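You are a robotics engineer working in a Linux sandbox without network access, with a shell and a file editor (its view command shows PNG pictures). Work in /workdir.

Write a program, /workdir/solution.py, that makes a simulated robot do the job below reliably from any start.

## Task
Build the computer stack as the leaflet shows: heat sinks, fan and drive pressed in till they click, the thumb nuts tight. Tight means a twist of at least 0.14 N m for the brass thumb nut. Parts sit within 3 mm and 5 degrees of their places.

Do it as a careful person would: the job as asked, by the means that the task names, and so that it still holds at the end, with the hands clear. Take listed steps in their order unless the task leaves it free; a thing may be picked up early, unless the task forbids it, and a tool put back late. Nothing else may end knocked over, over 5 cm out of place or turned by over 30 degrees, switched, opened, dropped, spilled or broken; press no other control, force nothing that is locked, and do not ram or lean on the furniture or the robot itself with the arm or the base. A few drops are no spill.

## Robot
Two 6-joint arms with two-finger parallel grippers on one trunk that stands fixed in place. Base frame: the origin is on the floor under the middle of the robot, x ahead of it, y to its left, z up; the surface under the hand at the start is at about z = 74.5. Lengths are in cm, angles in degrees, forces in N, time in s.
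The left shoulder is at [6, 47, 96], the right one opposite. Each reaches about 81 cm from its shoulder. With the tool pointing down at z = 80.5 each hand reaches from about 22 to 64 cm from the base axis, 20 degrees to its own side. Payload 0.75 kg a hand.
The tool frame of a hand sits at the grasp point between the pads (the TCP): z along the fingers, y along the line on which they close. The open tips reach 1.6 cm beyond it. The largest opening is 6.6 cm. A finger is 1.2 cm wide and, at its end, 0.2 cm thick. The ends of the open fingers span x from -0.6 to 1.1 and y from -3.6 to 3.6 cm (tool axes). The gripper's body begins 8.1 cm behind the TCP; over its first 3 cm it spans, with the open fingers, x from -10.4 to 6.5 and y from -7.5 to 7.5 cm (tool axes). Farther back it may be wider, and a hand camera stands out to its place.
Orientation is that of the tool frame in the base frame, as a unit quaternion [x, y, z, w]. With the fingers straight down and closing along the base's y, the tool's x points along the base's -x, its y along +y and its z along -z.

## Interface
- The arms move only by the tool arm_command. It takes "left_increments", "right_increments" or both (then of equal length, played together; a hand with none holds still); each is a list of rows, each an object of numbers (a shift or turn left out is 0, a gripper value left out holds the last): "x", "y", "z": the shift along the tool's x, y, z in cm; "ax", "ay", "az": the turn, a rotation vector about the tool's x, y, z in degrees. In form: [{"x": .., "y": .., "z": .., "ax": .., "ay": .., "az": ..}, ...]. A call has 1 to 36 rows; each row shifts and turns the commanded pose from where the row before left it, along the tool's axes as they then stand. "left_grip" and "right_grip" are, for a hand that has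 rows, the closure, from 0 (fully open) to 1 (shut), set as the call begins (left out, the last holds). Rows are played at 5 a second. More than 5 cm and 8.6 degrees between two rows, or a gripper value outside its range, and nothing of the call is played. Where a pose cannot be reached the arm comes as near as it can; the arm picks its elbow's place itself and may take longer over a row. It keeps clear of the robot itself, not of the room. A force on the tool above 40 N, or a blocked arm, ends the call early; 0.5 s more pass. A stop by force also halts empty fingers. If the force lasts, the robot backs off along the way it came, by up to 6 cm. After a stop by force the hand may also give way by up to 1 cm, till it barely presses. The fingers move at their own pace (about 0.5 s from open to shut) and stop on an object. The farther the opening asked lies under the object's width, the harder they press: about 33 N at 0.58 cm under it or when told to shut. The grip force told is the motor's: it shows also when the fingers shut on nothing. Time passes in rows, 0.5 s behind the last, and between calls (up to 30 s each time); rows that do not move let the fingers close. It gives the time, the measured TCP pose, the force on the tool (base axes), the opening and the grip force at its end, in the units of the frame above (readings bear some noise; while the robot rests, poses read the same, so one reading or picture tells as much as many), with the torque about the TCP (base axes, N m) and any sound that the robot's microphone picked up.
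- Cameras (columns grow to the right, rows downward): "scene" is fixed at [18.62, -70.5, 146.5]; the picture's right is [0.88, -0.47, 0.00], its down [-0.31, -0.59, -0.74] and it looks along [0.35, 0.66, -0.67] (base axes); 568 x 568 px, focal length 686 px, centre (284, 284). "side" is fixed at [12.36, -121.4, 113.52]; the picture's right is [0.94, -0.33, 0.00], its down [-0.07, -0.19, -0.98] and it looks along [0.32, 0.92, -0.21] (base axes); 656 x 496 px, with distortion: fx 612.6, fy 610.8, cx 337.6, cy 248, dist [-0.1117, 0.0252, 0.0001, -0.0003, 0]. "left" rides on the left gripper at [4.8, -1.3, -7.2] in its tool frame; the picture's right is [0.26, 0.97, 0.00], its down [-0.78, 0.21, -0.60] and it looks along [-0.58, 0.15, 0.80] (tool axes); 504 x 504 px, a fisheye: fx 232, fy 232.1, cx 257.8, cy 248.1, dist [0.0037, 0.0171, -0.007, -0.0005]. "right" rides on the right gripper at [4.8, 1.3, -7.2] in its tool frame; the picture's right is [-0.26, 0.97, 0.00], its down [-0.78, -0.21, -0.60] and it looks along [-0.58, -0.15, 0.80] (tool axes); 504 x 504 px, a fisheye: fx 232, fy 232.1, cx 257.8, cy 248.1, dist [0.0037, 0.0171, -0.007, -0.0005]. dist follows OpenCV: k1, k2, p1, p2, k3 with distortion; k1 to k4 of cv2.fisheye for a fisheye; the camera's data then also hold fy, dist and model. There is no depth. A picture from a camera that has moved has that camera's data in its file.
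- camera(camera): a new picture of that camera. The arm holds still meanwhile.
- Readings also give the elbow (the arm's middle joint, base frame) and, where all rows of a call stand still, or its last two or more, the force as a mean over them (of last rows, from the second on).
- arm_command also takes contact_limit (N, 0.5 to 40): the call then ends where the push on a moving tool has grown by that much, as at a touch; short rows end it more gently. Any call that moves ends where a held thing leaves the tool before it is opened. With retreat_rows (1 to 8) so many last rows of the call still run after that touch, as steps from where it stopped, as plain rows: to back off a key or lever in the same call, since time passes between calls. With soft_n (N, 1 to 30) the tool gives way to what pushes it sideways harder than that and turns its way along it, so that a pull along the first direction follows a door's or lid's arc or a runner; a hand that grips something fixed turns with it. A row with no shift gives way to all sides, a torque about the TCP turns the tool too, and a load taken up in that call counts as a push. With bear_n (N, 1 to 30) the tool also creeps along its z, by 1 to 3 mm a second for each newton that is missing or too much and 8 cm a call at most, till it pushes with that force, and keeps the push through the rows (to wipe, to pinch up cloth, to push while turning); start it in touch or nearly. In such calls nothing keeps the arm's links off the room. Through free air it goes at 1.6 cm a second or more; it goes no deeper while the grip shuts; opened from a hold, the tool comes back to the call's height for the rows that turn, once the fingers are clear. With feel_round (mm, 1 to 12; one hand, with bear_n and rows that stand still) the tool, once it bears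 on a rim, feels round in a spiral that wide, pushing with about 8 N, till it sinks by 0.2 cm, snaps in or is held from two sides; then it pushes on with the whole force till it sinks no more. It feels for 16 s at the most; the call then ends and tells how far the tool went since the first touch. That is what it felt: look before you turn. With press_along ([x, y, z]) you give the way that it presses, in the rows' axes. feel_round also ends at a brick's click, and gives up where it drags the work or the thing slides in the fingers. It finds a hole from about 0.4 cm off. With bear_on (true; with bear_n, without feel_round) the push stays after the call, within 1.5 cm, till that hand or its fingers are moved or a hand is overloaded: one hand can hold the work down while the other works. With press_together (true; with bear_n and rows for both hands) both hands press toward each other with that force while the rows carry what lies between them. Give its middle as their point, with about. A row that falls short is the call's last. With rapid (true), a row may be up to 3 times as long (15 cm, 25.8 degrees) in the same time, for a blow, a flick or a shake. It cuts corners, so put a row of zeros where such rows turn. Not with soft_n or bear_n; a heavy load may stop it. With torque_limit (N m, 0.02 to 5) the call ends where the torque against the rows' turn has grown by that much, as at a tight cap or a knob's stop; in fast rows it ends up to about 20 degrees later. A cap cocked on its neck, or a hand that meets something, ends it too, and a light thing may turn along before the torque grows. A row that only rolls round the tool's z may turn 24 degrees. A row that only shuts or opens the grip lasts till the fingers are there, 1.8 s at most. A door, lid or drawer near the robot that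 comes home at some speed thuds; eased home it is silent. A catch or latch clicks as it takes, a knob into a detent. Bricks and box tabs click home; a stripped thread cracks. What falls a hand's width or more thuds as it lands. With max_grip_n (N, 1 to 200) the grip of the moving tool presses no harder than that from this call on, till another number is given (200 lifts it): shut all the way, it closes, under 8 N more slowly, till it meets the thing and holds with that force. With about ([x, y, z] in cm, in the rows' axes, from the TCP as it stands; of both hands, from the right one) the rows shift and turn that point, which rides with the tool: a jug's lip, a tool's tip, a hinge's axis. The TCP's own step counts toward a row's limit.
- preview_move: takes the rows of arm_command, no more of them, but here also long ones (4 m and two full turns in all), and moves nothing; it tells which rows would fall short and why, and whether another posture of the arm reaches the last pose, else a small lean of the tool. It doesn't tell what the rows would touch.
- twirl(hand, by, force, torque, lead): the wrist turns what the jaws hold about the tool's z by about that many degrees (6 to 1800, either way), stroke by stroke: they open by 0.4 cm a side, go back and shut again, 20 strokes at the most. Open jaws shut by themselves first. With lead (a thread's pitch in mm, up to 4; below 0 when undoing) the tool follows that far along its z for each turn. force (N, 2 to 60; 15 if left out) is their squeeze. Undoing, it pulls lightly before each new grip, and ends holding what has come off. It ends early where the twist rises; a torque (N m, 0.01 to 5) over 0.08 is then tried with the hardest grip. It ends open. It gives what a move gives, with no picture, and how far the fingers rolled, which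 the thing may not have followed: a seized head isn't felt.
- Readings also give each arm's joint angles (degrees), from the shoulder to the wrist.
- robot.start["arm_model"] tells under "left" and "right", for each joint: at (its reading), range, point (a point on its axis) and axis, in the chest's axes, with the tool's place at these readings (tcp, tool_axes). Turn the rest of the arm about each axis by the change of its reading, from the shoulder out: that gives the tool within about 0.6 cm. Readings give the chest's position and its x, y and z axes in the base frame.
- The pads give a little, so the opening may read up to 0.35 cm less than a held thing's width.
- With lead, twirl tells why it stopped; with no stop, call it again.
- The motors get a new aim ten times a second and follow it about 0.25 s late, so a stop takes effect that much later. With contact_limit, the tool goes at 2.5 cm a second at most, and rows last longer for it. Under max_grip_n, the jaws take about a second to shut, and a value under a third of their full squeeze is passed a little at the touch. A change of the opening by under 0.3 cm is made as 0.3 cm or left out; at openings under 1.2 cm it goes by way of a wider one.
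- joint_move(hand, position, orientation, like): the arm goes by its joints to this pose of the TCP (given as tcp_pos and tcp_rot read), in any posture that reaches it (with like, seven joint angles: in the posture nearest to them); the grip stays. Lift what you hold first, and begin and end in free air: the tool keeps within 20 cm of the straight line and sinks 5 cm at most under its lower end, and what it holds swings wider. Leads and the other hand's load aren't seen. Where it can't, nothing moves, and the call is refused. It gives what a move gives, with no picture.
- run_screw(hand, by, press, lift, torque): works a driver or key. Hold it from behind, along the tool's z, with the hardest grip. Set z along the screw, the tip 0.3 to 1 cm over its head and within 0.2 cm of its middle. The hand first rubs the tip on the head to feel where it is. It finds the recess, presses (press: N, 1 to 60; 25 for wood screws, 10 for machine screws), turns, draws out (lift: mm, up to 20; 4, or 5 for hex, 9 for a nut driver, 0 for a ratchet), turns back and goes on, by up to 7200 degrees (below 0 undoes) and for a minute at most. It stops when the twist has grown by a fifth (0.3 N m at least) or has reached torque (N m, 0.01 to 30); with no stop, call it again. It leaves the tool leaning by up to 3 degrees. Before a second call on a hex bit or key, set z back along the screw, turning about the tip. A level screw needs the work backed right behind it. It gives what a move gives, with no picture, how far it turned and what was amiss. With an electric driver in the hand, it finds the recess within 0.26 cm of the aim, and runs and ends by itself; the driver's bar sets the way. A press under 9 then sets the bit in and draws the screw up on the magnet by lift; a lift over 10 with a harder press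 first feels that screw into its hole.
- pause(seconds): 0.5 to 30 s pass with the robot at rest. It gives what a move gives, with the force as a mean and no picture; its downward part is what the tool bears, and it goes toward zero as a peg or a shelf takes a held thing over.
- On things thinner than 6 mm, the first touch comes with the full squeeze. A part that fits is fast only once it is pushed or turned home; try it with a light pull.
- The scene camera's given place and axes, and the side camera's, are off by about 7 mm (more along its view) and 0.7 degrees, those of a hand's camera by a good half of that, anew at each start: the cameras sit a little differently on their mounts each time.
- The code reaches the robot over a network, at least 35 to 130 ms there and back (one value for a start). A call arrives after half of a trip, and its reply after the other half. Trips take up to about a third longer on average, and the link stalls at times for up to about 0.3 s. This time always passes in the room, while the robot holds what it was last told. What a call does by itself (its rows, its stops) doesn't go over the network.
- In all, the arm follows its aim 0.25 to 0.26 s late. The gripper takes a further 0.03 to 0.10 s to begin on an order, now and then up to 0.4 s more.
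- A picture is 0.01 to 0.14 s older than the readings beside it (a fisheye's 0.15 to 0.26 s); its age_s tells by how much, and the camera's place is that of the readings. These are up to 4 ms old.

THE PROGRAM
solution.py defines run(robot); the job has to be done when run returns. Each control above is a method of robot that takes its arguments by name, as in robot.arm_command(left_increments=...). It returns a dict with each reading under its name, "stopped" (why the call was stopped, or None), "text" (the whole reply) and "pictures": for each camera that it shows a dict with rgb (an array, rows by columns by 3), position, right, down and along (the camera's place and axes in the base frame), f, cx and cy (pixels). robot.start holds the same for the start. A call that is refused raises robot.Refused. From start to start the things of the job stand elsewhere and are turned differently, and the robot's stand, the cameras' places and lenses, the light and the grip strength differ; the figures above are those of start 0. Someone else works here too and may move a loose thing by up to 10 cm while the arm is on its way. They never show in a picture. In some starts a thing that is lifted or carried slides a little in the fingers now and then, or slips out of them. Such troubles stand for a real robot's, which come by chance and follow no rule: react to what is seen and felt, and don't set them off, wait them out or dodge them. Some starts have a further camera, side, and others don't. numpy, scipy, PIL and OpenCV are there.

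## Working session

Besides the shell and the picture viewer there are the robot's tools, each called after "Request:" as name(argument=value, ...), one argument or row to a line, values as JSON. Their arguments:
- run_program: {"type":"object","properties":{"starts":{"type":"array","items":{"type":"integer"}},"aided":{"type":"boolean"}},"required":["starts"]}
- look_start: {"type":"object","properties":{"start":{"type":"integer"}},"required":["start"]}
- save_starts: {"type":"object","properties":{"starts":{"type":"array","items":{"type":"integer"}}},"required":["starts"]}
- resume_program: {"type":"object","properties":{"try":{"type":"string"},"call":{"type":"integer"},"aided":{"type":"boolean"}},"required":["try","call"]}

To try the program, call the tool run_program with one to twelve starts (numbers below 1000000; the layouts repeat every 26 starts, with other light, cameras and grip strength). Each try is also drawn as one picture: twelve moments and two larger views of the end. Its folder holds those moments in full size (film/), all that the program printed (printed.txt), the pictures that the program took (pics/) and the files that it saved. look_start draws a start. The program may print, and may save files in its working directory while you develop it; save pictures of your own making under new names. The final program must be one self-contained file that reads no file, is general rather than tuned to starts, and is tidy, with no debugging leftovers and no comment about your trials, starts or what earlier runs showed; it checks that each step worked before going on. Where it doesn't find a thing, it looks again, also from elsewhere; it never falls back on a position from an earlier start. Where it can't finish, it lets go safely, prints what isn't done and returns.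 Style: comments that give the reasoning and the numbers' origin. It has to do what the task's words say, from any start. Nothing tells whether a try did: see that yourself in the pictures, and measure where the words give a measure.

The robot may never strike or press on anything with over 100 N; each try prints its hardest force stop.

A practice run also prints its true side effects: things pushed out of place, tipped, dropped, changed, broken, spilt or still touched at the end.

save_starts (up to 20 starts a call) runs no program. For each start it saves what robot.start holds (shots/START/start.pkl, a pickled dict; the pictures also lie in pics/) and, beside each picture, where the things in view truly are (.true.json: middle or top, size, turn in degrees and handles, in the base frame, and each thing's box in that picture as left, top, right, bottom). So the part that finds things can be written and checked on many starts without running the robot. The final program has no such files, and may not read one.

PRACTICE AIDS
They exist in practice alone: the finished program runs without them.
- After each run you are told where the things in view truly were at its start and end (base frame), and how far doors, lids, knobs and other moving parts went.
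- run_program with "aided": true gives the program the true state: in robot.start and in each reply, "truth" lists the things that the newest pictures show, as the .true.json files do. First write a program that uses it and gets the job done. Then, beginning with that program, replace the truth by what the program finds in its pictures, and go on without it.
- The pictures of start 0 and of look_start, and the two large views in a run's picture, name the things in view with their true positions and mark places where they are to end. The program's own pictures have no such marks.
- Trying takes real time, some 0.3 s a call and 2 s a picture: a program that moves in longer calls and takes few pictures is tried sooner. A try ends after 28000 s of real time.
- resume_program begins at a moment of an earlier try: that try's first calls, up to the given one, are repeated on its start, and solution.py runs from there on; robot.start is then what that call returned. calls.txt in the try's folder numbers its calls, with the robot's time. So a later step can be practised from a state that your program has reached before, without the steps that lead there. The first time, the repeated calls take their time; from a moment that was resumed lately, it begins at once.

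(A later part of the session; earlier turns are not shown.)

```bash
cd /workdir; cat src/h_plan.py
```

```text
# ---------------------------------------------------------------------------
# Planning: grasps, free places and ways that touch nothing
# ---------------------------------------------------------------------------

# The left arm builds, because the boards wait on its side. With the fingers straight down
# it can work, and hover over the posts, up to this distance from its shoulder.
UPRIGHT_REACH = 57.0

# How high above a part's underside the fingers' ends take it. They stay above the sockets'
# rims (0.5 and 0.4 cm) and reach 0.5 cm below the long boards.
GRIP_HEIGHT = {MAIN: 0.95, ADDON: -0.5, PANEL: -0.45, FAN: 0.62, DRIVE: 0.62, LARGE_SINK: 0.85,
               SMALL_SINK: 0.75, LONG_SPACER: 1.9, SHORT_SPACER: 1.2, NUT: 0.5}
PLAY = 1.2   # how much wider than a thing the fingers open round it
OVER_POSTS = POST_TOP + 1.3   # the height at which a part's underside passes over the frame


def hand_points(opening):
    """Points on the fingers and on the gripper's body, in the tool's axes."""
    depth, along, across = np.meshgrid([0, 0.3, 0.6, 1, 1.5, 2, 2.6, 3.3, 4, 4.8, 5.6, 6.5],
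                                       np.linspace(0, 1, 8), np.linspace(0, 1, 4))
    finger = np.stack([-0.12 - 0.365 * depth + along * (0.97 + 0.565 * depth),
                       opening / 2 + 0.1 * depth + across * (0.24 + 0.33 * depth),
                       TIP - depth], -1).reshape(-1, 3)
    body = np.stack(np.meshgrid(np.linspace(-10.4, 6.5, 12), np.linspace(-7.5, 7.5, 11),
                                [-8.1, -12, -16]), -1).reshape(-1, 3)
    outside = (body[:, 2] > -9) | (np.abs(body[:, 0] + 1.95) > 8)
    return np.vstack([finger, finger * (1, -1, 1), body[outside]])


def load_points(load):
    """Points on a held thing, in the tool's axes."""
    if load is None:
        return np.zeros((0, 3))
    shares = np.stack(np.meshgrid(*[np.linspace(-0.5, 0.5, 9)] * 2, [0, 1]), -1).reshape(-1, 3)
    return apply(load.pose, shares * load.kind.size)


def distances(mask):
    """For each cell, the distance to the nearest one of a mask."""
    return cv2.distanceTransform((~mask).astype(np.uint8), cv2.DIST_L2, 5) * CELL


class Obstacles:
    """The height of everything on the table, widened by a near, a fair and a good margin."""

    MARGINS, COSTS = (0.25, 0.5, 1.25), (40, 4, 1.5)

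    def __init__(self, scene, but=(), also=()):
        self.heights = scene.floor.heights.copy()
        for thing in but:
            # What a thing rests on, the rack or the peg plate, isn't in the way of its grasp.
            # If nothing else helps, the fingers also feel their way down beside those.
            if thing.kind is MAIN or not thing.on_table or thing.setbacks > 1:
                near = distances(footprint(thing)) < max(2.5, 2.0 * thing.setbacks)
                self.heights[near & (self.heights < 2)] = 0
        for thing in [*scene.map.things, *also]:
            if thing not in but:
                raise_heights(self.heights, thing.model, thing.pose)
        # Nothing is set down beyond the tape, nor round a lost frame. That may have been
        # moved by 10 cm, and reaches 9 cm from its middle.
        self.taboo = ~scene.floor.own
        if scene.frame_is_lost():
            self.taboo |= np.linalg.norm(GRID - scene.frame_was[:2], axis=-1) < 19
        self.layers = np.dstack([cv2.dilate(self.heights, disc(margin / CELL))
                                 for margin in self.MARGINS])

    def cost(self, tool, points):
        points = apply(tool, points)
        depths = (at_cells(self.layers, points) + TABLE - points[:, 2:]).max(0)
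        return np.clip(depths / 0.3 + 0.3, 0, 1) @ self.COSTS

    def safe_height(self, tool, points):
        """The TCP's height at which the points pass 1 cm over everything."""
        points = apply(tool, points)
        return tool[2, 3] + 1.0 + (at_cells(self.layers, points)[:, 2] + TABLE - points[:, 2]).max()

    def spots(self, kind, builder, keep_out):
        """Free places for a part, 1.5 cm apart, with a cost for crowded and for far ones."""
        room = np.minimum(distances((self.heights > 0) | self.taboo), distances(keep_out) + 1.5)
        room = room[::6, ::6].ravel() - length(kind.size[:2]) / 2
        spots = GRID[::6, ::6].reshape(-1, 2)
        reach = np.linalg.norm(spots - builder.shoulder[:2], axis=1)
        costs = 1.5 * np.maximum(3.5 - room, 0) + np.where(reach < UPRIGHT_REACH - 1, 0, reach / 3)
        usable = (room > (0.6 if kind in BOARDS else 1.2)) & (reach > 28) & (reach < 66)
        return spots[usable], costs[usable]


class Option:
    """A pose for an arm's tool, the width between its fingers there, and its cost."""

    def __init__(self, arm, tool, width, cost):
        self.arm, self.tool, self.width, self.cost = arm, tool, width, cost

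    @property
    def opening(self):
        return min(self.width + PLAY, FULL_OPENING)


def best_option(options, obstacles, limit=30, sequel=None):
    """The cheapest option, with the costs of its clearance, posture and sequel; or None.

    Those three costs together must stay under the limit.
    """
    best = None
    for option in sorted(options, key=lambda option: option.cost):
        allowed = min(limit, best.cost - option.cost) if best else limit
        if allowed <= 0:
            break
        if option.arm.reaches(option.tool):
            more = obstacles.cost(option.tool, hand_points(option.opening))
            if more < allowed:
                more += option.arm.strain(option.tool)
            if more < allowed and sequel:
                more += sequel(option)
            if more < allowed:
                option.cost += more
                best = option
    return best


def pinch(stance, yaw, lean=0.0, side=0.0):
    """The tool's pose with the middle between the fingers' ends at a stance's origin."""
    rotation = tool_rotation(yaw, lean, side)
    # A leaning pad meets an upright side a little behind its end.
    return stance @ pose(rotation, -rotation @ (PAD_X, 0, TIP) + (
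        about_z(yaw) @ (0.3 * np.sin(lean * DEG), 0, 0)))


def tip_height(tool, opening):
    """How high over the table the lowest corner of the fingers' ends is."""
    corners = list(product((-0.12, 0.85), (-opening / 2, opening / 2), [TIP]))
    return apply(tool, corners)[:, 2].min() - TABLE


def port_grasps(thing, builder):
    """The main board lies too flat for its edges, so it is taken by its ports.

    That is across the middle one if possible, else across the right one or along all three.
    """
    for x, along, width, cost in ((-0.85, 0, 1.6, 0), (0.75, 0, 1.6, 2), (-0.95, 90, 4.8, 3)):
        stance = thing.pose @ shift(x, -2.1, GRIP_HEIGHT[MAIN])
        for yaw, lean, side in product((0, 180), range(-32, 33, 8), range(-20, 21, 5)):
            tool = pinch(stance, along + yaw, lean, side)
            yield Option(builder, tool, width, cost + (abs(lean) + 3 * abs(side)) / 8
                         + angle_between(tool[:3, 2], -UP) / 20)


def long_board_grasps(thing, builder):
    """Grasps across its long edges, as deep as the table allows.

    The add-on board is too thin for that on the bare table, but has a header in its middle.
    """
    kind, depth = thing.kind, GRIP_HEIGHT[thing.kind]
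    for yaw, lean, side in product((0, 180), range(-16, 17, 4), (0, -2.5, 2.5, -5, 5)):
        cost = (abs(lean) + 3 * abs(side)) / 4
        for x in (0, -1.5, 1.5, -3, 3):
            tool = pinch(thing.pose @ shift(x, 0, depth), yaw, lean, side)
            rise = max(0.08 - tip_height(tool, FULL_OPENING), 0)
            if depth + rise < (0.18 if kind is PANEL else -0.1):
                yield Option(builder, shift(z=rise) @ tool, kind.size[1],
                             cost + 3 * abs(x) + 20 * rise)
        if kind is ADDON:
            yield Option(builder, pinch(thing.pose @ shift(0.6, 0, 0.45), yaw, lean, side), 3.6,
                         cost + 10)


def can_point_up(direction):
    """Whether the tool can lean so that a direction in its axes points up.

    Beyond -38 and 62 degrees the gripper's body would meet the table before the fingers.
    """
    return abs(direction[1]) < 0.7 and -38 < heading(-direction[[2, 0]]) < 62


def tumbled_grasps(thing, arms, righting=True):
    """Grasps of a part that lies on its side or upside down.

    The righting ones lean so far, one way or the other, that the hand can give it
    a quarter turn toward upright. The others only serve to move it.
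    """
    kind, axis = thing.kind, thing.pose[:3, 2]
    square = about_z(heading(axis if thing.lying else thing.pose[:3, 0]))
    # A hold a little toward its top keeps the fingers off the table once it is upright.
    middle = thing.middle + 0.2 * axis * (thing.lying and kind not in SPACERS)
    for yaw, lean in product(range(0, 360, 90 if thing.lying or kind.period else 30),
                             (-35, -30, 55, 60) if righting else range(-25, 36, 10)):
        depth = min(0.15, thing.height / 2 - 0.12 - 0.5 * np.sin(abs(lean) * DEG))
        tool = pinch(pose(square, middle - depth * UP), yaw, lean)
        own = tool[:3, :3].T @ thing.pose[:3, :3]
        width = kind.size[np.abs(own[1]).argmax()]
        ends = (own[:, 2], -own[:, 2])[:1 + (kind in SPACERS)]
        if not (righting and thing.lying) or any(map(can_point_up, ends)):
            # Held across its longer side, a part is turned about that and doesn't stand on end.
            cost = (8 if righting else 35) + abs(lean) / 20 + abs(kind.size[:2].max() - width) * 2
            yield from (Option(arm, tool, width, cost) for arm in arms)


def part_grasps(thing, arms, spots, spot_costs):
    """Upright grasps of the building arm are the cheapest; all others go by way of a spot."""
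    kind = thing.kind
    if not thing.upright:
        # If it is hemmed in, it is first laid down where there is more room.
        yield from tumbled_grasps(thing, arms)
        yield from tumbled_grasps(thing, arms, righting=False)
        return
    for arm, lean in product(arms, (0, -10, *range(8, 51, 6))):
        # The part is set down with the lean with which it was taken, which adds to the reach.
        near = np.linalg.norm(spots - arm.shoulder[:2], axis=1) < (
            ARM_LENGTH - 2 + HAND_LENGTH * np.sin(abs(lean) * DEG))
        detour = 6 + abs(lean) / 10 + spot_costs[near].min(initial=40)
        height = max(GRIP_HEIGHT[kind], 0.25 + 0.5 * np.sin(abs(lean) * DEG))
        for yaw in range(0, 360, 15):
            askew = abs(wrap(yaw, 90)) if kind.period else 0
            width = np.abs(about_z(yaw)[:2, 1]) @ kind.size[:2] if kind.period else kind.size[0]
            tool = pinch(thing.pose @ shift(z=height), yaw, lean)
            if arm is arms[0] and lean == askew == 0:
                # The wrist is to spin a nut, so that is taken near the wrist's axis.
                yield Option(arm, tool @ shift((PAD_X - 0.08) * (kind is NUT)), width, 0)
            elif askew < (20 if kind is DRIVE else 40):
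                yield Option(arm, tool, width, detour + askew / 4)


def favour(options, near, tried):
    """Adds costs for turning away from the pose near, if given, and for repeating failed tries."""
    def alike(a, b):
        # The trace of the turn between them is 1 + 2 cos of its angle, here of 18 degrees.
        return (a[:3, :3] * b[:3, :3]).sum() > 2.9

    for option in options:
        option.cost += 10 * sum(alike(tool, option.tool) for tool in tried)
        option.cost += 8 * (near is not None and not alike(near, option.tool))
        yield option


def best_grasp(scene, thing, keep_out=NOWHERE, but=(), also=(), near=None, place=None):
    """The best way to take a thing, or None. Other things may be thought away, or added.

    If it is to go to a place in the frame, a grasp must also let the hand get there.
    """
    def seating(grasp):
        load = Load(thing, inverse(grasp.tool) @ thing.pose, grasp.width)
        if grasp.arm is not arms[0] or not load.sits_well:
            return 0
        seat = best_seat(grasp.arm, load, frames[0], place, obstacles)
        return min(seat.cost / 10, 5) if seat else np.inf

    arms, obstacles = scene.map.arms, Obstacles(scene, (thing, *but), also)
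    frames = scene.all_of(FRAME) if place and thing.kind.period else []
    if thing.kind in BOARDS:
        options = (port_grasps if thing.kind is MAIN else long_board_grasps)(thing, arms[0])
    else:
        options = part_grasps(thing, arms, *obstacles.spots(thing.kind, arms[0], keep_out))
    return best_option(favour(options, near, thing.tried), obstacles, sequel=frames and seating)


def best_resting_place(scene, arm, keep_out=NOWHERE):
    """The best way to set the held thing on free table, or None.

    It is to rest as nearly upright as the hand can lean, and so that it can be turned on.
    """
    def righting(option):
        thing = Thing(load.kind, load.model, option.tool @ load.pose)
        return 0 if best_option(tumbled_grasps(thing, scene.map.arms), obstacles, 8) else np.inf

    load, obstacles, arm_at = arm.load, Obstacles(scene), arm.tool[:2, 3]
    up = max((axis for axis in AXES if can_point_up(load.pose[:3, :3] @ axis)),
             key=lambda axis: axis[2] - 0.1 * load.pose[2, :3] @ axis)
    rest = load.kind.placed(swing(up, UP), load.kind.height(up) / 2 * UP)
    turned = [pose(about_z(yaw)) @ rest @ inverse(load.pose) for yaw in range(0, 360, 30)]
    spots = zip(*obstacles.spots(load.kind, scene.map.arms[0], keep_out))
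    return best_option((Option(arm, shift(*spot, TABLE) @ tool, arm.opening,
                               cost + length(spot - arm_at) / 15)
                        for spot, cost in spots for tool in turned), obstacles,
                       sequel=up[2] < 1 and righting)


def best_seat(arm, load, frame, place, obstacles):
    """The best pose of the tool that puts its load at a place in the frame, or None."""
    options = []
    for yaw in range(0, 360, load.kind.period or 15):
        tool = frame.pose @ pose(about_z(yaw), place) @ inverse(load.pose)
        # The camera should hang over the frame's middle, from where it sees most of it.
        aside = angle_between(tool[:3, 0] * (1, 1, 0), (frame.middle - tool[:3, 3]) * (1, 1, 0))
        option = Option(arm, tool, load.width - 0.3, aside / 60 * (load.kind not in BOARDS))
        option.seat = pose(about_z(yaw), place)
        if arm.reaches(shift(z=OVER_POSTS - place[2]) @ tool):
            options.append(option)
    return best_option(options, obstacles, 200)


def presses(arm, frame, kind, place):
    """The tool's poses with the fingers' ends on the top of a part in its place."""
    top = frame.pose @ shift(*place) @ shift(z=kind.size[2])
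    stance, opening, yaws = top, 0.0, range(0, 360, 15)
    if kind is SMALL_SINK:
        # Its socket lies beyond the studs, so the main board would tip. The other finger
        # holds that down by the large sink, which is 4.2 cm away and 0.2 cm higher.
        stance = top @ pose(turn((0, 3.8 * DEG, 0))) @ shift(-2.1, 0.1)
        opening, yaws = 4.0, (-90, 90)
    for yaw in yaws:
        tool = pinch(stance, yaw)
        yield Option(arm, tool, opening - PLAY, angle_between(tool[:3, 0], arm.tool[:3, 0]) / 60)


def out_of_reach(where, builder):
    """How far the farthest post of a frame at this pose lies beyond the upright reach."""
    posts = apply(where, [(x, y, 0) for x, y in POSTS])
    return np.linalg.norm(posts[:, :2] - builder.shoulder[:2], axis=1).max() - UPRIGHT_REACH


def finished_stack(where):
    """The room that the stack will take at this pose, with 0.5 cm to spare."""
    stack = Thing(FRAME, Model(), where)
    stack.model.block(0, 0, 0, PLATE_TOP, 8.0, 4.7)
    stack.model.block(0, 0, 0, PANEL_LEVEL + 1.5, 7.1, 3.6)
    return stack


def lane(grasp):
    """The table over which the hand, in this grasp, is lower than the finished stack."""
    points = apply(grasp.tool, hand_points(grasp.opening))
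    low = points[points[:, 2] < TABLE + PANEL_LEVEL + 2]
    return fill_hull(np.zeros(NOWHERE.shape, np.uint8), cells(low)) > 0


def pulled(where, post, way):
    """The frame's pose after a post has been pulled some way.

    Friction acts some 7 cm from the frame's middle, so it swings in behind the post.
    """
    for step in np.tile(way / 5, (5, 1)):
        lever = where[:3, :3] @ (*post, 0)
        spin = turn(np.cross(lever, step) / (7.0 ** 2 + lever @ lever))
        where = pose(spin @ where[:3, :3], where[:3, 3] + lever + step - spin @ lever)
    return where


def in_lanes(where, gaps):
    """Whether the stack would stand in a lane. gaps holds the cells' distances from them."""
    outline = [(x, y, 0) for x in np.linspace(-7.1, 7.1, 9) for y in (-3.6, 0, 3.6)]
    return at_cells(gaps, apply(where, outline)).min() < 1.5


class Pull:
    """A straight pull on one post: its way, the frame's pose at its end and the table swept."""

    PLATE = np.array([(-7.5, -4.2, 0), (7.5, -4.2, 0), (7.5, 4.2, 0), (-7.5, 4.2, 0)])

    def __init__(self, grasp, way, end, swept, cost):
        self.grasp, self.way, self.end, self.swept = grasp, way, end, swept > 0
        self.cost, self.parts = grasp.cost + length(way) / 2 + cost, []


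def pulls_along(frame, post, grasp, direction, gaps):
    """The pull in one direction that brings the frame within reach and out of the lanes.

    While it is out of reach, one that leaves it in a lane will also do, and at worst
    a short one that brings it nearer and turns it for the next.
    """
    end, swept = frame.pose, np.zeros(NOWHERE.shape, np.uint8)
    too_far = out_of_reach(end, grasp.arm) > 0
    for gone in range(1, 35):
        end = pulled(end, post, direction)
        # The farther it goes, the less sure its turn is.
        margin = np.sign(Pull.PLATE) * min(0.25 * gone, 1.2)
        fill_hull(swept, cells(apply(end, Pull.PLATE + margin)))
        beyond = out_of_reach(end, grasp.arm) + 1.5
        if beyond < 0 and not in_lanes(end, gaps):
            yield Pull(grasp, direction * gone, end, swept, 0)
            return
        if too_far and (beyond < 0 or gone == 7):
            yield Pull(grasp, direction * gone, end, swept, 100 + 10 * max(beyond, 0))
            too_far = beyond >= 0


def post_grasp(scene, frame, post):
    """The best grasp of a post, as low as the parts on it allow, so that the frame doesn't tip."""
    rest = Thing(FRAME, Model(), frame.pose)
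    rest.model.solids = frame.model.solids[(frame.model.solids[:, :2] != post).any(1)
                                           | (frame.model.solids[:, 3] < POST_TOP - 0.5)]
    obstacles = Obstacles(scene, [frame], [rest])
    level = min(at_cells(obstacles.heights, apply(frame.pose, (*post, 0))) + 1.0, POST_TOP - 0.3)
    capped = any(kind is NUT and place[:2] == post for kind, place, _ in STEPS[:scene.built])
    stance, width = frame.pose @ shift(*post, level), NUT.size[0] if capped else 0.55
    return best_option([Option(scene.map.arms[0], pinch(stance, yaw, lean), width, lean / 8)
                        for yaw in range(0, 360, 15) for lean in range(0, 36, 5)], obstacles)


def plan_pull(scene, frame, gaps):
    """The best pull, with the parts that lie in its way; or None."""
    others = [(thing, footprint(thing)) for thing in scene.map.things if thing is not frame]
    fixed = scene.floor.heights > 0
    for thing in scene.all_of(FRAME, MAIN):
        fixed &= ~grown(footprint(thing), 1.0 / CELL) | (scene.floor.heights > 1.5)
    fixed |= ~scene.floor.own & ~grown(footprint(frame), 0.5 / CELL)
    inward, best = heading(scene.map.arms[0].shoulder - frame.middle), None
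    for post in POSTS:
        grasp = post_grasp(scene, frame, post)
        for swerve in range(-104, 105, 8) if grasp else ():
            for pull in pulls_along(frame, post, grasp, about_z(inward + swerve)[:, 0], gaps):
                pull.parts = [thing for thing, cover in others if (cover & pull.swept).any()]
                pull.cost += 10 * np.count_nonzero(fixed & pull.swept) * CELL ** 2 + sum(
                    {MAIN: 15, ADDON: np.inf, PANEL: np.inf}.get(thing.kind, 6)
                    for thing in pull.parts)
                if pull.cost < (best.cost if best else np.inf):
                    best = pull
    return best
```

```bash
cd /workdir; cat src/i_hands.py
```

```text
# ---------------------------------------------------------------------------
# Looking, taking and setting down
# ---------------------------------------------------------------------------

# Places of the TCP from which the cameras see all of the work place past the fingers:
# x, y and the lean. At 21.5 cm over the table a picture covers 28 x 55 cm.
LOOKOUTS = {
    "left": [(35, 10, 0), (35, 37, 0), (45, 34, 0), (55, 36, 10), (55, 12, 16), (44, 10, 0)],
    "right": [(35, -8, 0), (35, -26, 0), (45, -22, 0), (55, -25, 14), (53, -8, 18)]}
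LOOKOUT_HEIGHT = 96.0
PARKING = {"left": (24, 44, 100), "right": (24, -38, 100)}


class Hands:
    """The two arms, working one at a time in the scene."""

    def __init__(self, robot):
        self.link = Link(robot)
        self.arms = [Arm(self.link, hand) for hand in ("left", "right")]
        self.builder, self.active = self.arms[0], None
        self.scene = Scene(self.arms)
        self.rounds = 0
        self.hints = {}   # for a kind, the place round which a missing one should be sought

    def wake(self):
        """Finds where each camera sits by its own fingers, against the bare table."""
        for arm in self.arms:
            arm.synchronise()
            self.park(arm)
        for arm in self.arms[::-1]:
            self.take_turn(arm)
            for x, y, lean in LOOKOUTS[arm.hand]:
                self.travel(arm, pose(tool_rotation(0, lean), (x, y, LOOKOUT_HEIGHT)))
                fit = Fit(Picture(self.link.shot(arm.hand)), finger_model(arm.opening),
                          inverse(arm.mount), spread(0.45, 0.3)).search()
                NOTE("track", "fingers", fit, True)  #DEV
                if fit.support > 0.6:
                    arm.mount = inverse(fit.pose)
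                    break

    def park(self, arm):
        self.travel(arm, pose(DOWN, PARKING[arm.hand]))

    def take_turn(self, arm):
        if self.active not in (arm, None):
            self.park(self.active)
        self.active = arm

    def look(self, arm):
        return View(arm, self.link.shot(arm.hand))

    def look_at(self, place, yaw=0, height=13, beyond=2):
        """A view of a place from above, with the hand turned by yaw from its usual way."""
        arm = self.builder
        if length((place - arm.shoulder)[:2]) > UPRIGHT_REACH + 6:
            arm = min(self.arms, key=lambda arm: length(place - arm.shoulder))
        yaw += heading(place - arm.shoulder)
        self.take_turn(arm)
        self.travel(arm, pose(tool_rotation(yaw), (*place[:2], TABLE + height)
                              + about_z(yaw) @ (beyond, 0, 0)), FULL_OPENING)
        return self.look(arm)

    def search(self, place, wanted):
        """Looks round a place from up to three sides, for as long as something is wanted.

        The views slant by 22 degrees, because straight below the camera brass glares white.
        """
        for yaw in (0, 110, -110):
            if wanted():
                self.scene.update(self.look_at(place, yaw, height=17, beyond=-5), search=True)

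    def survey(self):
        """Looks over the whole work place, each time from slightly different places."""
        aside = about_z(137 * self.rounds) @ (3.0 * (self.rounds > 0), 0, 0)
        self.rounds += 1
        scene, views = self.scene, []
        for arm in sorted(self.arms, key=lambda arm: arm is not self.active):
            self.take_turn(arm)
            for x, y, lean in LOOKOUTS[arm.hand]:
                place = np.minimum((x, y, LOOKOUT_HEIGHT) + aside, (55, 99, 99))
                self.travel(arm, pose(tool_rotation(0, lean), place), FULL_OPENING)
                views.append(self.look(arm))
        scene.take_in(views)
        for patch in scene.floor.patches():
            self.search(patch, lambda: at_cells(scene.floor.heights, patch) > 0
                        and any(map(scene.lacks, SMALL_PARTS)))

    def follow_hints(self):
        """Searches round the places where things have gone missing."""
        if self.scene.frame_is_lost():
            self.hints[FRAME] = self.scene.frame_was
        while self.hints:
            kind, place = self.hints.popitem()
            self.search(place, lambda: self.scene.lacks(kind))

    def find(self, kind):
        """A loose thing of this kind, the one that is taken most easily."""
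        def effort(thing):
            grasp = best_grasp(self.scene, thing) if kind.count > 1 else None
            return 10 * (thing.misses + thing.setbacks) + (grasp.cost if grasp else 100)

        self.follow_hints()
        for _ in range(3):
            things = [thing for thing in self.scene.all_of(kind) if thing.misses < 2]
            if things:
                return min(things, key=effort)
            self.scene.upset.add(kind)
            self.survey()
        raise Trouble(f"no {kind.name} can be seen")

    def travel(self, arm, target, opening=None):
        """Goes up as far as needed, across and down. A load is kept, and carried low."""
        start, opening = arm.tool, None if arm.load else opening
        if self.scene.floor is None:
            height = LOOKOUT_HEIGHT - 1
        else:
            obstacles = Obstacles(self.scene)
            points = np.vstack([hand_points(arm.opening), hand_points(opening or arm.opening),
                                load_points(arm.load)])
            # A spacer that someone has moved, or a frame gone missing, may stand anywhere.
            unseen = (FRAME if self.scene.lacks(FRAME) else LONG_SPACER).size[2] + 0.5
            tools = [start] + [arm.forward(joints)[0] for _, joints
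                               in arm.path(arm.joints, arm.within_reach(target), 1.5)]
            height = max(max(obstacles.safe_height(tool, points),
                             TABLE + unseen - (points @ tool[2, :3]).min()) for tool in tools)
        stops = [at_height(where, height) for where in (start, target)
                 if where[2, 3] < height - 0.2]
        if opening and opening > arm.opening + 0.3 and start[2, 3] < height - 0.2:
            self.go(arm, stops.pop(0))
        self.go(arm, *stops, target, opening=opening)

    def go(self, arm, *targets, **how):
        """A move that must neither be stopped nor lose the load."""
        done = arm.move(*targets, **how)
        if arm.load and arm.opening < arm.load.width - 0.5:
            kind, arm.load = arm.load.kind, None
            self.hints[kind] = arm.tool[:3, 3]
            self.scene.upset.add(kind)
            self.recover(arm)
            raise Trouble(f"the {kind.name} slipped out of the fingers")
        if not done:
            self.recover(arm)
            raise Trouble("the arm was stopped")

    def recover(self, arm):
        """Rises straight up after a stop."""
        arm.move(shift(z=max(87 - arm.tool[2, 3], 1)) @ arm.tool, step=2.0, learn=0)
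        arm.synchronise()

    def settle(self, arm, target, tolerance):
        """Comes down to a target in free air until the tool stands closely over it."""
        corners = np.vstack([(PAD_X, 0, TIP), load_points(arm.load)])
        for tries, above in enumerate((0.3, 0, 0, 0, 0)):
            self.go(arm, shift(z=above) @ target, step=1.0, learn=0.6)
            misses = apply(arm.tool, corners) - apply(target, corners)
            if not above and np.linalg.norm(misses[:, :2], axis=1).max() < tolerance:
                break
        NOTE("settle", tries, np.linalg.norm(misses[:, :2], axis=1).max(), misses[0])  #DEV

    def plan_grasp(self, thing, keep_out, place=None, near=None):
        """The best grasp. Where there is none, a neighbour that is in the way is moved first."""
        scene = self.scene
        grasp = best_grasp(scene, thing, keep_out, near=near, place=place)
        if grasp:
            return grasp
        thing.setbacks += 1
        for other in sorted(scene.all_of(MAIN, *SMALL_PARTS),
                            key=lambda other: length(other.middle - thing.middle))[:5]:
            freed = other is not thing and best_grasp(scene, thing, but=[other], place=place)
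            if freed and best_grasp(scene, other):
                self.relay(other, keep_out | lane(freed))
                raise Trouble(f"the {other.kind.name} was in the way")
        raise Trouble(f"the {thing.kind.name} can't be reached")

    def approach(self, thing, keep_out, place):
        """Hovers over a thing and looks at it closely. Returns the grasp."""
        scene = self.scene
        if thing.kind in SMALL_PARTS:
            # Only views from several sides tell whether it stands on the table or higher.
            self.search(thing.middle, lambda: thing in scene.map.things
                        and scene.map.height_doubt(thing) > 0.1)
        grasp = self.plan_grasp(thing, keep_out, place)
        for _ in range(3):
            arm, planned = grasp.arm, grasp.tool
            self.take_turn(arm)
            hover = Obstacles(scene).safe_height(planned, hand_points(FULL_OPENING))
            self.travel(arm, at_height(planned, max(hover, planned[2, 3] + 3)), FULL_OPENING)
            if not scene.confirm(self.look(arm), thing):
                self.hints[thing.kind] = thing.middle
                raise Trouble(f"the {thing.kind.name} isn't where it was")
            # The same grasp is kept if it is nearly as good, as it was just measured in it.
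            grasp = self.plan_grasp(thing, keep_out, place, near=planned)
            if grasp.arm is arm and turn_between(planned, grasp.tool) < 20:
                return grasp
        raise Trouble(f"no grasp of the {thing.kind.name} holds good on a closer look")

    def pick(self, thing, keep_out=NOWHERE, place=None):
        """Takes a thing and lifts it clear. Returns the arm that holds it."""
        grasp, kind = self.approach(thing, keep_out, place), thing.kind
        arm, up = grasp.arm, thing.pose[:3, 2] if kind in BOARDS else UP
        thing.tried.append(grasp.tool)
        NOTE("grasp", arm.hand, kind.name, thing.middle, grasp.cost, angle_between(grasp.tool[:3, 2], -UP))  #DEV
        if kind in (ADDON, PANEL):
            self.settle(arm, shift(*up * 1.05) @ grasp.tool, 0.1)
        else:
            top = kind.size[2] - GRIP_HEIGHT[kind] if thing.upright else thing.height / 2 + 0.3
            over = shift(*up * (top + 0.4)) @ grasp.tool
            self.go(arm, at_height(over, arm.tool[2, 3]), opening=grasp.opening, learn=0.6)
            self.go(arm, over, step=1.5, learn=0.6)
        # Friction may hold the arm 0.6 cm short. If it stays high, a finger stands on the thing.
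        # Fingers that are to skim the table are lowered until they touch it.
        for lower in (0, 0.2, 0.4)[int(tip_height(grasp.tool, grasp.opening) < 0.12):]:
            self.go(arm, shift(z=-lower) @ grasp.tool, step=0.6, learn=0)
            down = arm.tool[2, 3] - grasp.tool[2, 3] < 0.2
            if down:
                break
        before = arm.tool  #DEV
        if down:
            arm.grip(0)
        NOTE("closed", arm.opening, grasp.width, to_twist(inverse(before) @ arm.tool), down)  #DEV
        if not (down and 0.5 * grasp.width < arm.opening < grasp.width + 0.5):
            arm.grip(grasp.opening)
            thing.setbacks += 1
            self.scene.upset.add(kind)
            self.recover(arm)
            raise Trouble(f"the fingers missed the {kind.name}")
        self.scene.map.remove(thing)
        arm.load = Load(thing, inverse(arm.tool) @ thing.pose, arm.opening)
        self.go(arm, shift(z=2.5) @ grasp.tool, step=1.2, learn=0)
        arm.load.inspect(self.look(arm))
        if kind is MAIN:
            # It may have been leaning on a part, and hiding it.
            self.hints |= {other: thing.middle for other in SMALL_PARTS if self.scene.lacks(other)}
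        return arm

    def release(self, arm, opening, rise):
        """Takes the load off the arm's springs, opens the fingers and rises."""
        arm.move(arm.tool, learn=0)
        arm.load, where = None, arm.tool
        arm.grip(min(opening, FULL_OPENING))
        arm.move(shift(z=rise) @ where, step=1.5, learn=0)

    def resting_place(self, arm, keep_out):
        """The best place for the held thing, or None if it has to go back where it came from."""
        if self.scene.frame_is_lost():
            self.follow_hints()
            self.take_turn(arm)
        # A long board is taken much better from the rack than from the bare table.
        if arm.load.kind in (ADDON, PANEL):
            return None
        return best_resting_place(self.scene, arm, keep_out) or best_resting_place(self.scene, arm)

    def set_down(self, arm, keep_out=NOWHERE):
        """Sets the held thing on free table where the building arm can take it."""
        scene, load, seen = self.scene, arm.load, None
        self.take_turn(arm)
        for _ in range(3):
            spot = self.resting_place(arm, keep_out)
            tool = spot.tool if spot else load.origin.pose @ inverse(load.pose)
            place = tool @ load.pose
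            if seen is not None and length((place - seen)[:3, 3]) < 3:
                break
            self.travel(arm, shift(z=3.6) @ tool)
            view, seen = self.look(arm), place
            load.inspect(view)
            scene.update(view, search=True, reach=24)
        NOTE("rest", arm.hand, load.kind.name, place[:3, 3], spot and spot.cost)  #DEV
        self.travel(arm, shift(z=3.6) @ tool)
        self.go(arm, shift(z=0.6) @ tool, step=1.5, learn=0.6)
        self.go(arm, shift(z=-0.05) @ tool, step=0.3, learn=0)
        if arm.tool[2, 3] > tool[2, 3] + 0.5:
            scene.floor.block(place[:3, 3])
            self.recover(arm)
            raise Trouble(f"the {load.kind.name} doesn't come down on the table")
        moved = (arm.tool @ load.pose - place)[:3, 3]
        self.release(arm, arm.opening + PLAY, 3.5)
        if spot:
            scene.map.add(Thing(load.kind, load.model, shift(*moved[:2]) @ place),
                          spread([0.4, 0.4, 0.02], [0.2, 0.2, 6]))
        else:
            scene.map.add(load.origin, spread([0.4, 0.4, 0.1], [1, 1, 4]))

    def relay(self, thing, keep_out):
        self.set_down(self.pick(thing, keep_out), keep_out)
        if thing.kind is MAIN:
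            # Only now does it show what the board was resting on.
            self.scene.update(self.look_at(thing.middle), search=True)
```

```bash
cd /workdir; cat src/j_job.py
```

```text
# ---------------------------------------------------------------------------
# The job
# ---------------------------------------------------------------------------

CLEAR = TABLE + OVER_POSTS + TIP + 0.7   # a height of the TCP with the fingers over the stack
ROLL_RANGE = 160                         # degrees either way, 15 short of the last joint's stops
TIGHT = 0.14 + 0.04                      # N m: the task's twist and the wrist's friction
AMPLY_TIGHT = 0.255                      # about where the whole frame begins to turn along
NUT_OPENING = 2.9                        # leaves 0.5 cm on either side of a nut


class Job(Hands):
    """Builds the stack step by step."""

    def __init__(self, robot):
        super().__init__(robot)
        self.snaps_before, self.nut_is_down = 0, False

    def prepare(self):
        """Brings the frame within upright reach, where it shuts no far part off."""
        scene, pulls = self.scene, 0
        for _ in range(20):
            frame = self.find(FRAME)
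            grasps = {thing: best_grasp(scene, thing) for thing in scene.all_of(*SMALL_PARTS)
                      if thing.misses < 2}
            lanes = NOWHERE.copy()
            for thing, grasp in grasps.items():
                freed = not grasp and best_grasp(scene, thing, but=[frame])
                if freed:
                    lanes |= lane(freed)
            pull, gaps = None, distances(lanes)
            if out_of_reach(frame.pose, self.builder) > 0 or in_lanes(frame.pose, gaps + 0.7):
                pull = plan_pull(scene, frame, gaps)
            stack = finished_stack(pull.end if pull else frame.pose)
            first = (pull.parts if pull else []) + [
                thing for thing, grasp in grasps.items()
                if grasp and not best_grasp(scene, thing, but=[frame], also=[stack])]
            NOTE("prepare", pull and (pull.way, pull.cost), [part.kind.name for part in first], lanes.any(), out_of_reach(frame.pose, self.builder))  #DEV
            if first:
                self.relay(first[0], lanes | (distances(pull.swept if pull else NOWHERE) < 1))
            elif pull:
                self.pull(frame, pull)
                pulls += 1
                if pulls % 5 == 0:
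                    # That many pulls hint at something on the map that isn't there.
                    self.survey()
            else:
                return

    def pull(self, frame, pull):
        """Pulls the frame by a post, 9 cm at the most, and looks where it has got to."""
        arm, scene, grasp = self.builder, self.scene, pull.grasp
        self.take_turn(arm)
        hold = inverse(frame.pose) @ grasp.tool
        self.travel(arm, at_height(grasp.tool, CLEAR), grasp.opening)
        self.confirm_frame(self.look(arm), frame)
        tool = frame.pose @ hold
        self.go(arm, at_height(tool, TABLE + POST_TOP + TIP + 0.5), step=1.0, learn=0.6)
        self.go(arm, tool, step=1.5, learn=0)
        arm.grip(0)
        before = arm.tool
        if arm.opening > 0.15:
            arm.move(shift(*pull.way * min(1, 9 / length(pull.way))) @ tool, step=0.7, learn=0)
        gone = arm.tool[:3, 3] - before[:3, 3]
        self.release(arm, grasp.opening, CLEAR - tool[2, 3])
        frame.pose = pulled(frame.pose, apply(hold, (PAD_X, 0, TIP))[:2], gone * (1, 1, 0))
        scene.map.loosen(frame, spread([0.8, 0.8, 0], [0, 0, 7]))
        expected = frame.pose  #DEV
        self.confirm_frame(self.look_at(frame.middle), frame)
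        NOTE("pulled", gone, to_twist(inverse(expected) @ frame.pose))  #DEV

    def confirm_frame(self, view, frame):
        if not self.scene.confirm(view, frame):
            raise Trouble("the frame isn't where it was")

    def touched(self, frame):
        """The frame stands loose, so each touch may have shifted it a little."""
        self.scene.map.loosen(frame, spread([0.12, 0.12, 0], [0, 0, 0.8]))

    def fetch(self, kind, place):
        """Gets a part into the building hand, by way of the table where need be."""
        for _ in range(6):
            arm = self.pick(self.find(kind), place=place)
            if arm is self.builder and arm.load.sits_well:
                return
            self.set_down(arm)
        raise Trouble(f"the {kind.name} couldn't be taken upright")

    def sight(self, frame, seat):
        """Looks at the frame and the held part, and returns the tool's pose with that seated."""
        arm, view = self.builder, self.look(self.builder)
        self.scene.update(view, reach=24)
        if frame.misses or frame not in self.scene.map.things:
            raise Trouble("the frame isn't where it was")
        if not (arm.load.inspect(view) and arm.load.sits_well):
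            raise Trouble(f"the {arm.load.kind.name} has slid in the fingers")
        return frame.pose @ seat @ inverse(arm.load.pose)

    def insert(self, frame, place, entry):
        """Lowers the held part into its place, and returns the tool's pose there."""
        arm, kind = self.builder, self.builder.load.kind
        option = best_seat(arm, arm.load, frame, place, Obstacles(self.scene))
        if option is None:
            raise Trouble(f"the {kind.name} can't be brought to its place as it is held")
        NOTE("seat", kind.name, option.cost)  #DEV
        above, depth = shift(z=OVER_POSTS - place[2]), entry - place[2]
        lookout = above @ option.tool
        if kind in BOARDS:
            # A board hides what is under it, so the frame is looked at from beside it.
            lookout = min((shift(*side * lookout[:3, 1] * (1, 1, 0)) @ lookout
                           for side in (-11, 11)), key=lambda where: length(arm.wrist(where)))
        self.travel(arm, lookout)
        tool = self.sight(frame, option.seat)
        if kind is NUT:
            # It goes on with the wrist wound back, so that the first stroke is a long one.
            spin = pose(about_z(ROLL_RANGE - arm.posture(tool)[5] / DEG))
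            option.seat = option.seat @ spin
            tool = frame.pose @ option.seat @ inverse(arm.load.pose)
        if kind in BOARDS or entry < POST_TOP:
            self.go(arm, above @ tool, step=2.5)
        for attempt in range(7):
            if attempt or kind not in SPACERS:
                self.go(arm, shift(z=depth + 1.0) @ tool, step=1.5, learn=0.3 * (not attempt))
                tool = self.sight(frame, option.seat)
            # After two misses the aim circles round, in case the pictures mislead.
            aim = shift(*about_z(137 * attempt) @ (0.03 * attempt * (attempt > 1), 0, 0)) @ tool
            self.settle(arm, shift(z=depth + 0.25) @ aim, 0.07)
            if self.lower(aim, depth):
                return aim
            self.touched(frame)
        self.go(arm, shift(z=depth + 1.0) @ tool, step=1.5, learn=0)
        raise Trouble(f"the {kind.name} doesn't go into its place")

    def lower(self, tool, depth):
        """Goes down in stages, as long as the part follows. Returns whether it is down."""
        arm, kind = self.builder, self.builder.load.kind
        # The tool ends up to 0.15 cm from its aim; a part that is caught on a post or on a rim
        # holds it at least 0.25 cm higher. Parts that snap rest on their clips, 0.15 cm high
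        # at the most, and a nut rests on its thread.
        stages = [(depth - 0.9, 0.28), (depth - 1.6, 0.5), (0.05, 0.5)] if depth > 2 else [
            (0, {MAIN: 0.17, PANEL: 0.17, SMALL_SINK: 0.2, NUT: 0.5}.get(kind, 0.3))]
        for height, allowed in stages:
            self.go(arm, shift(z=height) @ tool, step=0.35 if height > depth - 1 else 0.9,
                    push=5 * (not height), learn=0)
            if kind is PANEL:
                self.wiggle(tool)
            NOTE("gap", kind.name, arm.tool[2, 3] - tool[2, 3] - height, allowed)  #DEV
            if arm.tool[2, 3] - tool[2, 3] > height + allowed:
                return False
        return True

    def wiggle(self, tool):
        """Rocks the held panel to and fro, since one end may be caught on the posts' shoulders.

        Sideways the arm gives by 0.3 cm a newton, so these are gentle nudges.
        """
        arm = self.builder
        panel, hold = shift(z=-0.15) @ tool @ arm.load.pose, inverse(arm.load.pose)
        nudges = [(2.5, 0, 0), (-2.5, 0, 0), (0, 0.5, 0), (0, -0.5, 0), (0, 0, 0.5), (0, 0, -0.5),
                  (1.5, 0, 0), (-1.5, 0, 0), (0, 0, 0)]
        self.go(arm, *[panel @ pose(about_z(yaw), (x, y, 0)) @ hold
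                       for yaw, x, y in nudges for _ in range(2)], step=0.7, learn=0)

    def put_in(self, index):
        """Fetches a step's part and leaves it in its place. A nut is given its first turn."""
        arm, (kind, place, entry) = self.builder, STEPS[index]
        self.fetch(kind, place)
        frame = self.find(FRAME)
        self.take_turn(arm)
        self.snaps_before, self.nut_is_down = self.link.snaps, False
        self.insert(frame, place, entry)
        self.touched(frame)
        self.scene.set_built(index + 1)
        if kind is NUT:
            arm.load = None
            self.stroke()
        self.release(arm, max(arm.opening + 1.0, NUT_OPENING * (kind is NUT)),
                     CLEAR - arm.tool[2, 3])
        arm.grip(FULL_OPENING)

    def check_seat(self, index):
        """Looks for a step's part in its place and returns its pose. Else it is sought again."""
        kind, place, _ = STEPS[index]
        frame = self.find(FRAME)
        for yaw in (None, 0, 120, -120):
            if yaw is None:
                view = self.look(self.builder)
                if not self.scene.confirm(view, frame):
                    continue
            else:
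                view = self.look_at(frame.middle, yaw)
                self.confirm_frame(view, frame)
            in_camera, others = inverse(view.camera) @ frame.pose, frame_model()
            for other, at, _ in STEPS[:index]:
                others.include(other.model, *at, weight=0)
            fit = Fit(view.picture, slots_model() if kind is PANEL else kind.model,
                      in_camera @ shift(*place), spread(0.15, 1.5), [(others, in_camera)]).search()
            NOTE("check", kind.name, fit)  #DEV
            if fit.support > 0.35:
                # A board that lies flat shows no corner more than 0.12 cm high.
                rise = fit.twist[2] + np.abs(fit.twist[[4, 3]]) @ kind.size[:2] / 2
                if kind in BOARDS and rise > 0.17:
                    self.take_back(index, view.camera @ fit.pose, "is caught above its place")
                return view.camera @ fit.pose
        self.scene.set_built(index)
        self.hints[kind] = frame.middle
        raise Trouble(f"the {kind.name} isn't in its place")

    def take_back(self, index, where, fault):
        """Counts a part that sits badly as loose again, so that it is put in anew."""
        kind = STEPS[index][0]
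        self.scene.set_built(index)
        self.scene.upset.add(kind)
        self.scene.map.add(Thing(kind, kind.model, where), spread(0.1, 1))
        raise Trouble(f"the {kind.name} {fault}")

    def press_home(self, index):
        """Presses on a part's top with the fingers' ends, ever harder, until it snaps."""
        arm, (kind, place, _), frame = self.builder, STEPS[index], self.find(FRAME)
        option = best_option(presses(arm, frame, kind, place), Obstacles(self.scene), 200)
        if option is None:
            raise Trouble(f"the {kind.name} can't be reached to press it")
        self.take_turn(arm)
        self.travel(arm, at_height(option.tool, CLEAR), option.opening)
        self.go(arm, shift(z=0.6) @ option.tool, step=1.5, learn=0.6)
        self.go(arm, shift(z=-0.2) @ option.tool, step=0.3, learn=0)
        # A snap takes up to 30 N. The reading holds 3 N of friction, and 40 N stop the arm.
        for push in range(6, 70, 5):
            done = arm.move(shift(z=-0.4) @ option.tool, step=0.3, push=push, learn=0)
            NOTE("gap", "press", arm.tool[:3, 3] - option.tool[:3, 3], push, arm.reading("force"))  #DEV
            if self.link.snaps > self.snaps_before or arm.reading("force")[2] > 34 or not done:
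                break
        self.go(arm, at_height(option.tool, CLEAR), step=1.5, learn=0)
        self.touched(frame)

    def take_nut(self, nut, offset):
        """Winds the wrist back and shuts the fingers on a nut that is on its post.

        The nut comes to lie offset cm from the wrist's axis. Returns where it is.
        """
        arm = self.builder
        arm.move(arm.tool, learn=0)
        arm.roll(arm.reading("joint angles")[-1] - ROLL_RANGE, 23, opening=NUT_OPENING)
        view = self.look(arm)
        # The last push may have turned the whole frame a little.
        fit = max((Fit(view.picture, NUT.model, inverse(view.camera) @ shift(*nut),
                       spread([doubt, doubt, 0.07], 0.5)).search() for doubt in (0.2, 0.6)),
                  key=lambda fit: fit.support)
        NOTE("check", "nut", fit)  #DEV
        # A blurred nut still has a support of 0.3, whereas an empty place has about 0.12.
        if fit.support < 0.22:
            raise Trouble("the thumb nut isn't between the fingers")
        nut = np.r_[(view.camera @ fit.pose)[:2, 3], nut[2]]
        # The fingers' ends stay midway between the panel and the nut's top.
        rotation = tool_rotation(heading(arm.tool[:3, 0]) + 180)
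        tool = pose(rotation, nut + (0.55 + TIP) * UP - offset * rotation[:, 0])
        for _ in range(4):
            if length((arm.tool - tool)[:3, 3] * (1, 1, 0.7)) < 0.11:
                break
            arm.move(tool, step=0.7, learn=0.3)
        NOTE("centred", nut, apply(inverse(arm.tool), nut))  #DEV
        arm.grip(0)
        self.check_nut_held()
        return nut

    def check_nut_held(self):
        if self.builder.opening < NUT.size[0] - 0.4:
            raise Trouble("the thumb nut slipped out of the fingers")

    def stroke(self):
        """Turns the nut as far as the wrist goes. Returns whether it ran freely all the way."""
        arm = self.builder
        done = arm.roll(arm.reading("joint angles")[-1] + ROLL_RANGE, 20, feed=0.1,
                        torque_limit=0.1)
        NOTE("gap", "roll", arm.tool[:3, 3], arm.reading("joint angles")[-1], arm.reading("wrist_torque")[2], arm.opening)  #DEV
        return done

    def wrench(self):
        """Turns on by up to 40 degrees about the pads' middle. Returns the highest twist read."""
        arm, twists = self.builder, []
        while len(twists) < 4 and max(twists, default=0) < AMPLY_TIGHT:
            arm.roll(10, 5, pivot=PAD_X)
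            self.check_nut_held()
            twists.append(arm.reading("wrist_torque")[2])
        NOTE("gap", "wrench", np.array(twists), arm.tool[:3, 3], arm.opening)  #DEV
        return max(twists)

    def turn_home(self, nut):
        """Runs a nut down in long strokes, and tightens it in short ones.

        The fingers slip on the knurl at 0.15 to 0.3 N m, by the grip's strength, so they can't
        strip the thread. Each new hold winds it a little tighter, whereas a longer slip would
        roll the nut out of them.
        """
        twists = []
        for strokes in range(20):
            if not self.nut_is_down:
                # Each stroke takes the nut 0.45 mm down the 3 mm of thread.
                rest = max(0.25 - 0.045 * strokes, 0) * UP
                nut = self.take_nut(nut + rest, 0.06) - rest
                self.nut_is_down, twists = not self.stroke(), []
                self.check_nut_held()
                continue
            nut = self.take_nut(nut, PAD_X)
            twists.append(self.wrench())
            if sum(int(twist > TIGHT) + int(twist > AMPLY_TIGHT) for twist in twists) >= 4:
                return
            self.nut_is_down = len(twists) < 2 or max(twists[-2:]) > TIGHT - 0.06
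        raise Trouble("the thumb nut doesn't get tight")

    def screw_down(self, index):
        arm, frame = self.builder, self.find(FRAME)
        nut = apply(frame.pose, STEPS[index][1])
        self.take_turn(arm)
        wound = arm.posture(pose(DOWN, nut + (0.55 + TIP) * UP))
        wound[5] = ROLL_RANGE * DEG
        tool = arm.forward(wound)[0]
        self.travel(arm, at_height(tool, CLEAR), NUT_OPENING)
        self.go(arm, shift(z=1.2) @ tool, step=1.0, learn=0.6)
        try:
            self.turn_home(nut)
        finally:
            self.release(arm, NUT_OPENING, CLEAR - arm.tool[2, 3])
            self.scene.map.loosen(frame, NUDGE)
            arm.synchronise()
            arm.grip(FULL_OPENING)

    def do_step(self, index):
        kind = STEPS[index][0]
        if self.scene.built == index:
            if (not index or out_of_reach(self.find(FRAME).pose, self.builder) > 1.0
                    or not best_grasp(self.scene, self.find(kind))):
                self.prepare()
            self.put_in(index)
        self.check_seat(index)
        if kind in SNAPPING and self.link.snaps == self.snaps_before:
            self.press_home(index)
            if self.link.snaps == self.snaps_before:
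                self.take_back(index, self.check_seat(index), "didn't click")
        if kind is NUT:
            self.screw_down(index)
            self.check_seat(index)

    def empty_hands(self):
        for arm in self.arms:
            if arm.load:
                self.set_down(arm)

    def attempt(self, name, action, *arguments):
        """Tries an action with empty hands, ten times at the most. Returns whether it worked."""
        for tries in range(10):
            try:
                self.empty_hands()
                if tries % 4 == 3 and action == self.do_step:
                    # So many setbacks hint at something that is wrong on the map.
                    self.survey()
                action(*arguments)
                return True
            except Trouble as trouble:
                print(f"{name}: {trouble}")
                NOTE("trouble", str(trouble))  #DEV
        return False

    def build(self, done=0):
        ready = self.attempt("waking", self.wake) and self.attempt("looking round", self.survey)
        self.carry_on(ready, done)  #DEV
    def carry_on(self, ready, done):  #DEV
        while ready and done < len(STEPS):
            NOTE("step", self, done)  #DEV
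            ready = self.attempt(STEPS[done][0].name, self.do_step, done)
            done += ready
        NOTE("step", self, done)  #DEV
        NOTE("audit", self, done)  #DEV
        for arm in self.arms:
            self.attempt("parking", self.park, arm)
        if done < len(STEPS):
            print("not done:", ", ".join(kind.name for kind, _, _ in STEPS[done:]))


def run(robot):
    Job(robot).build()
```

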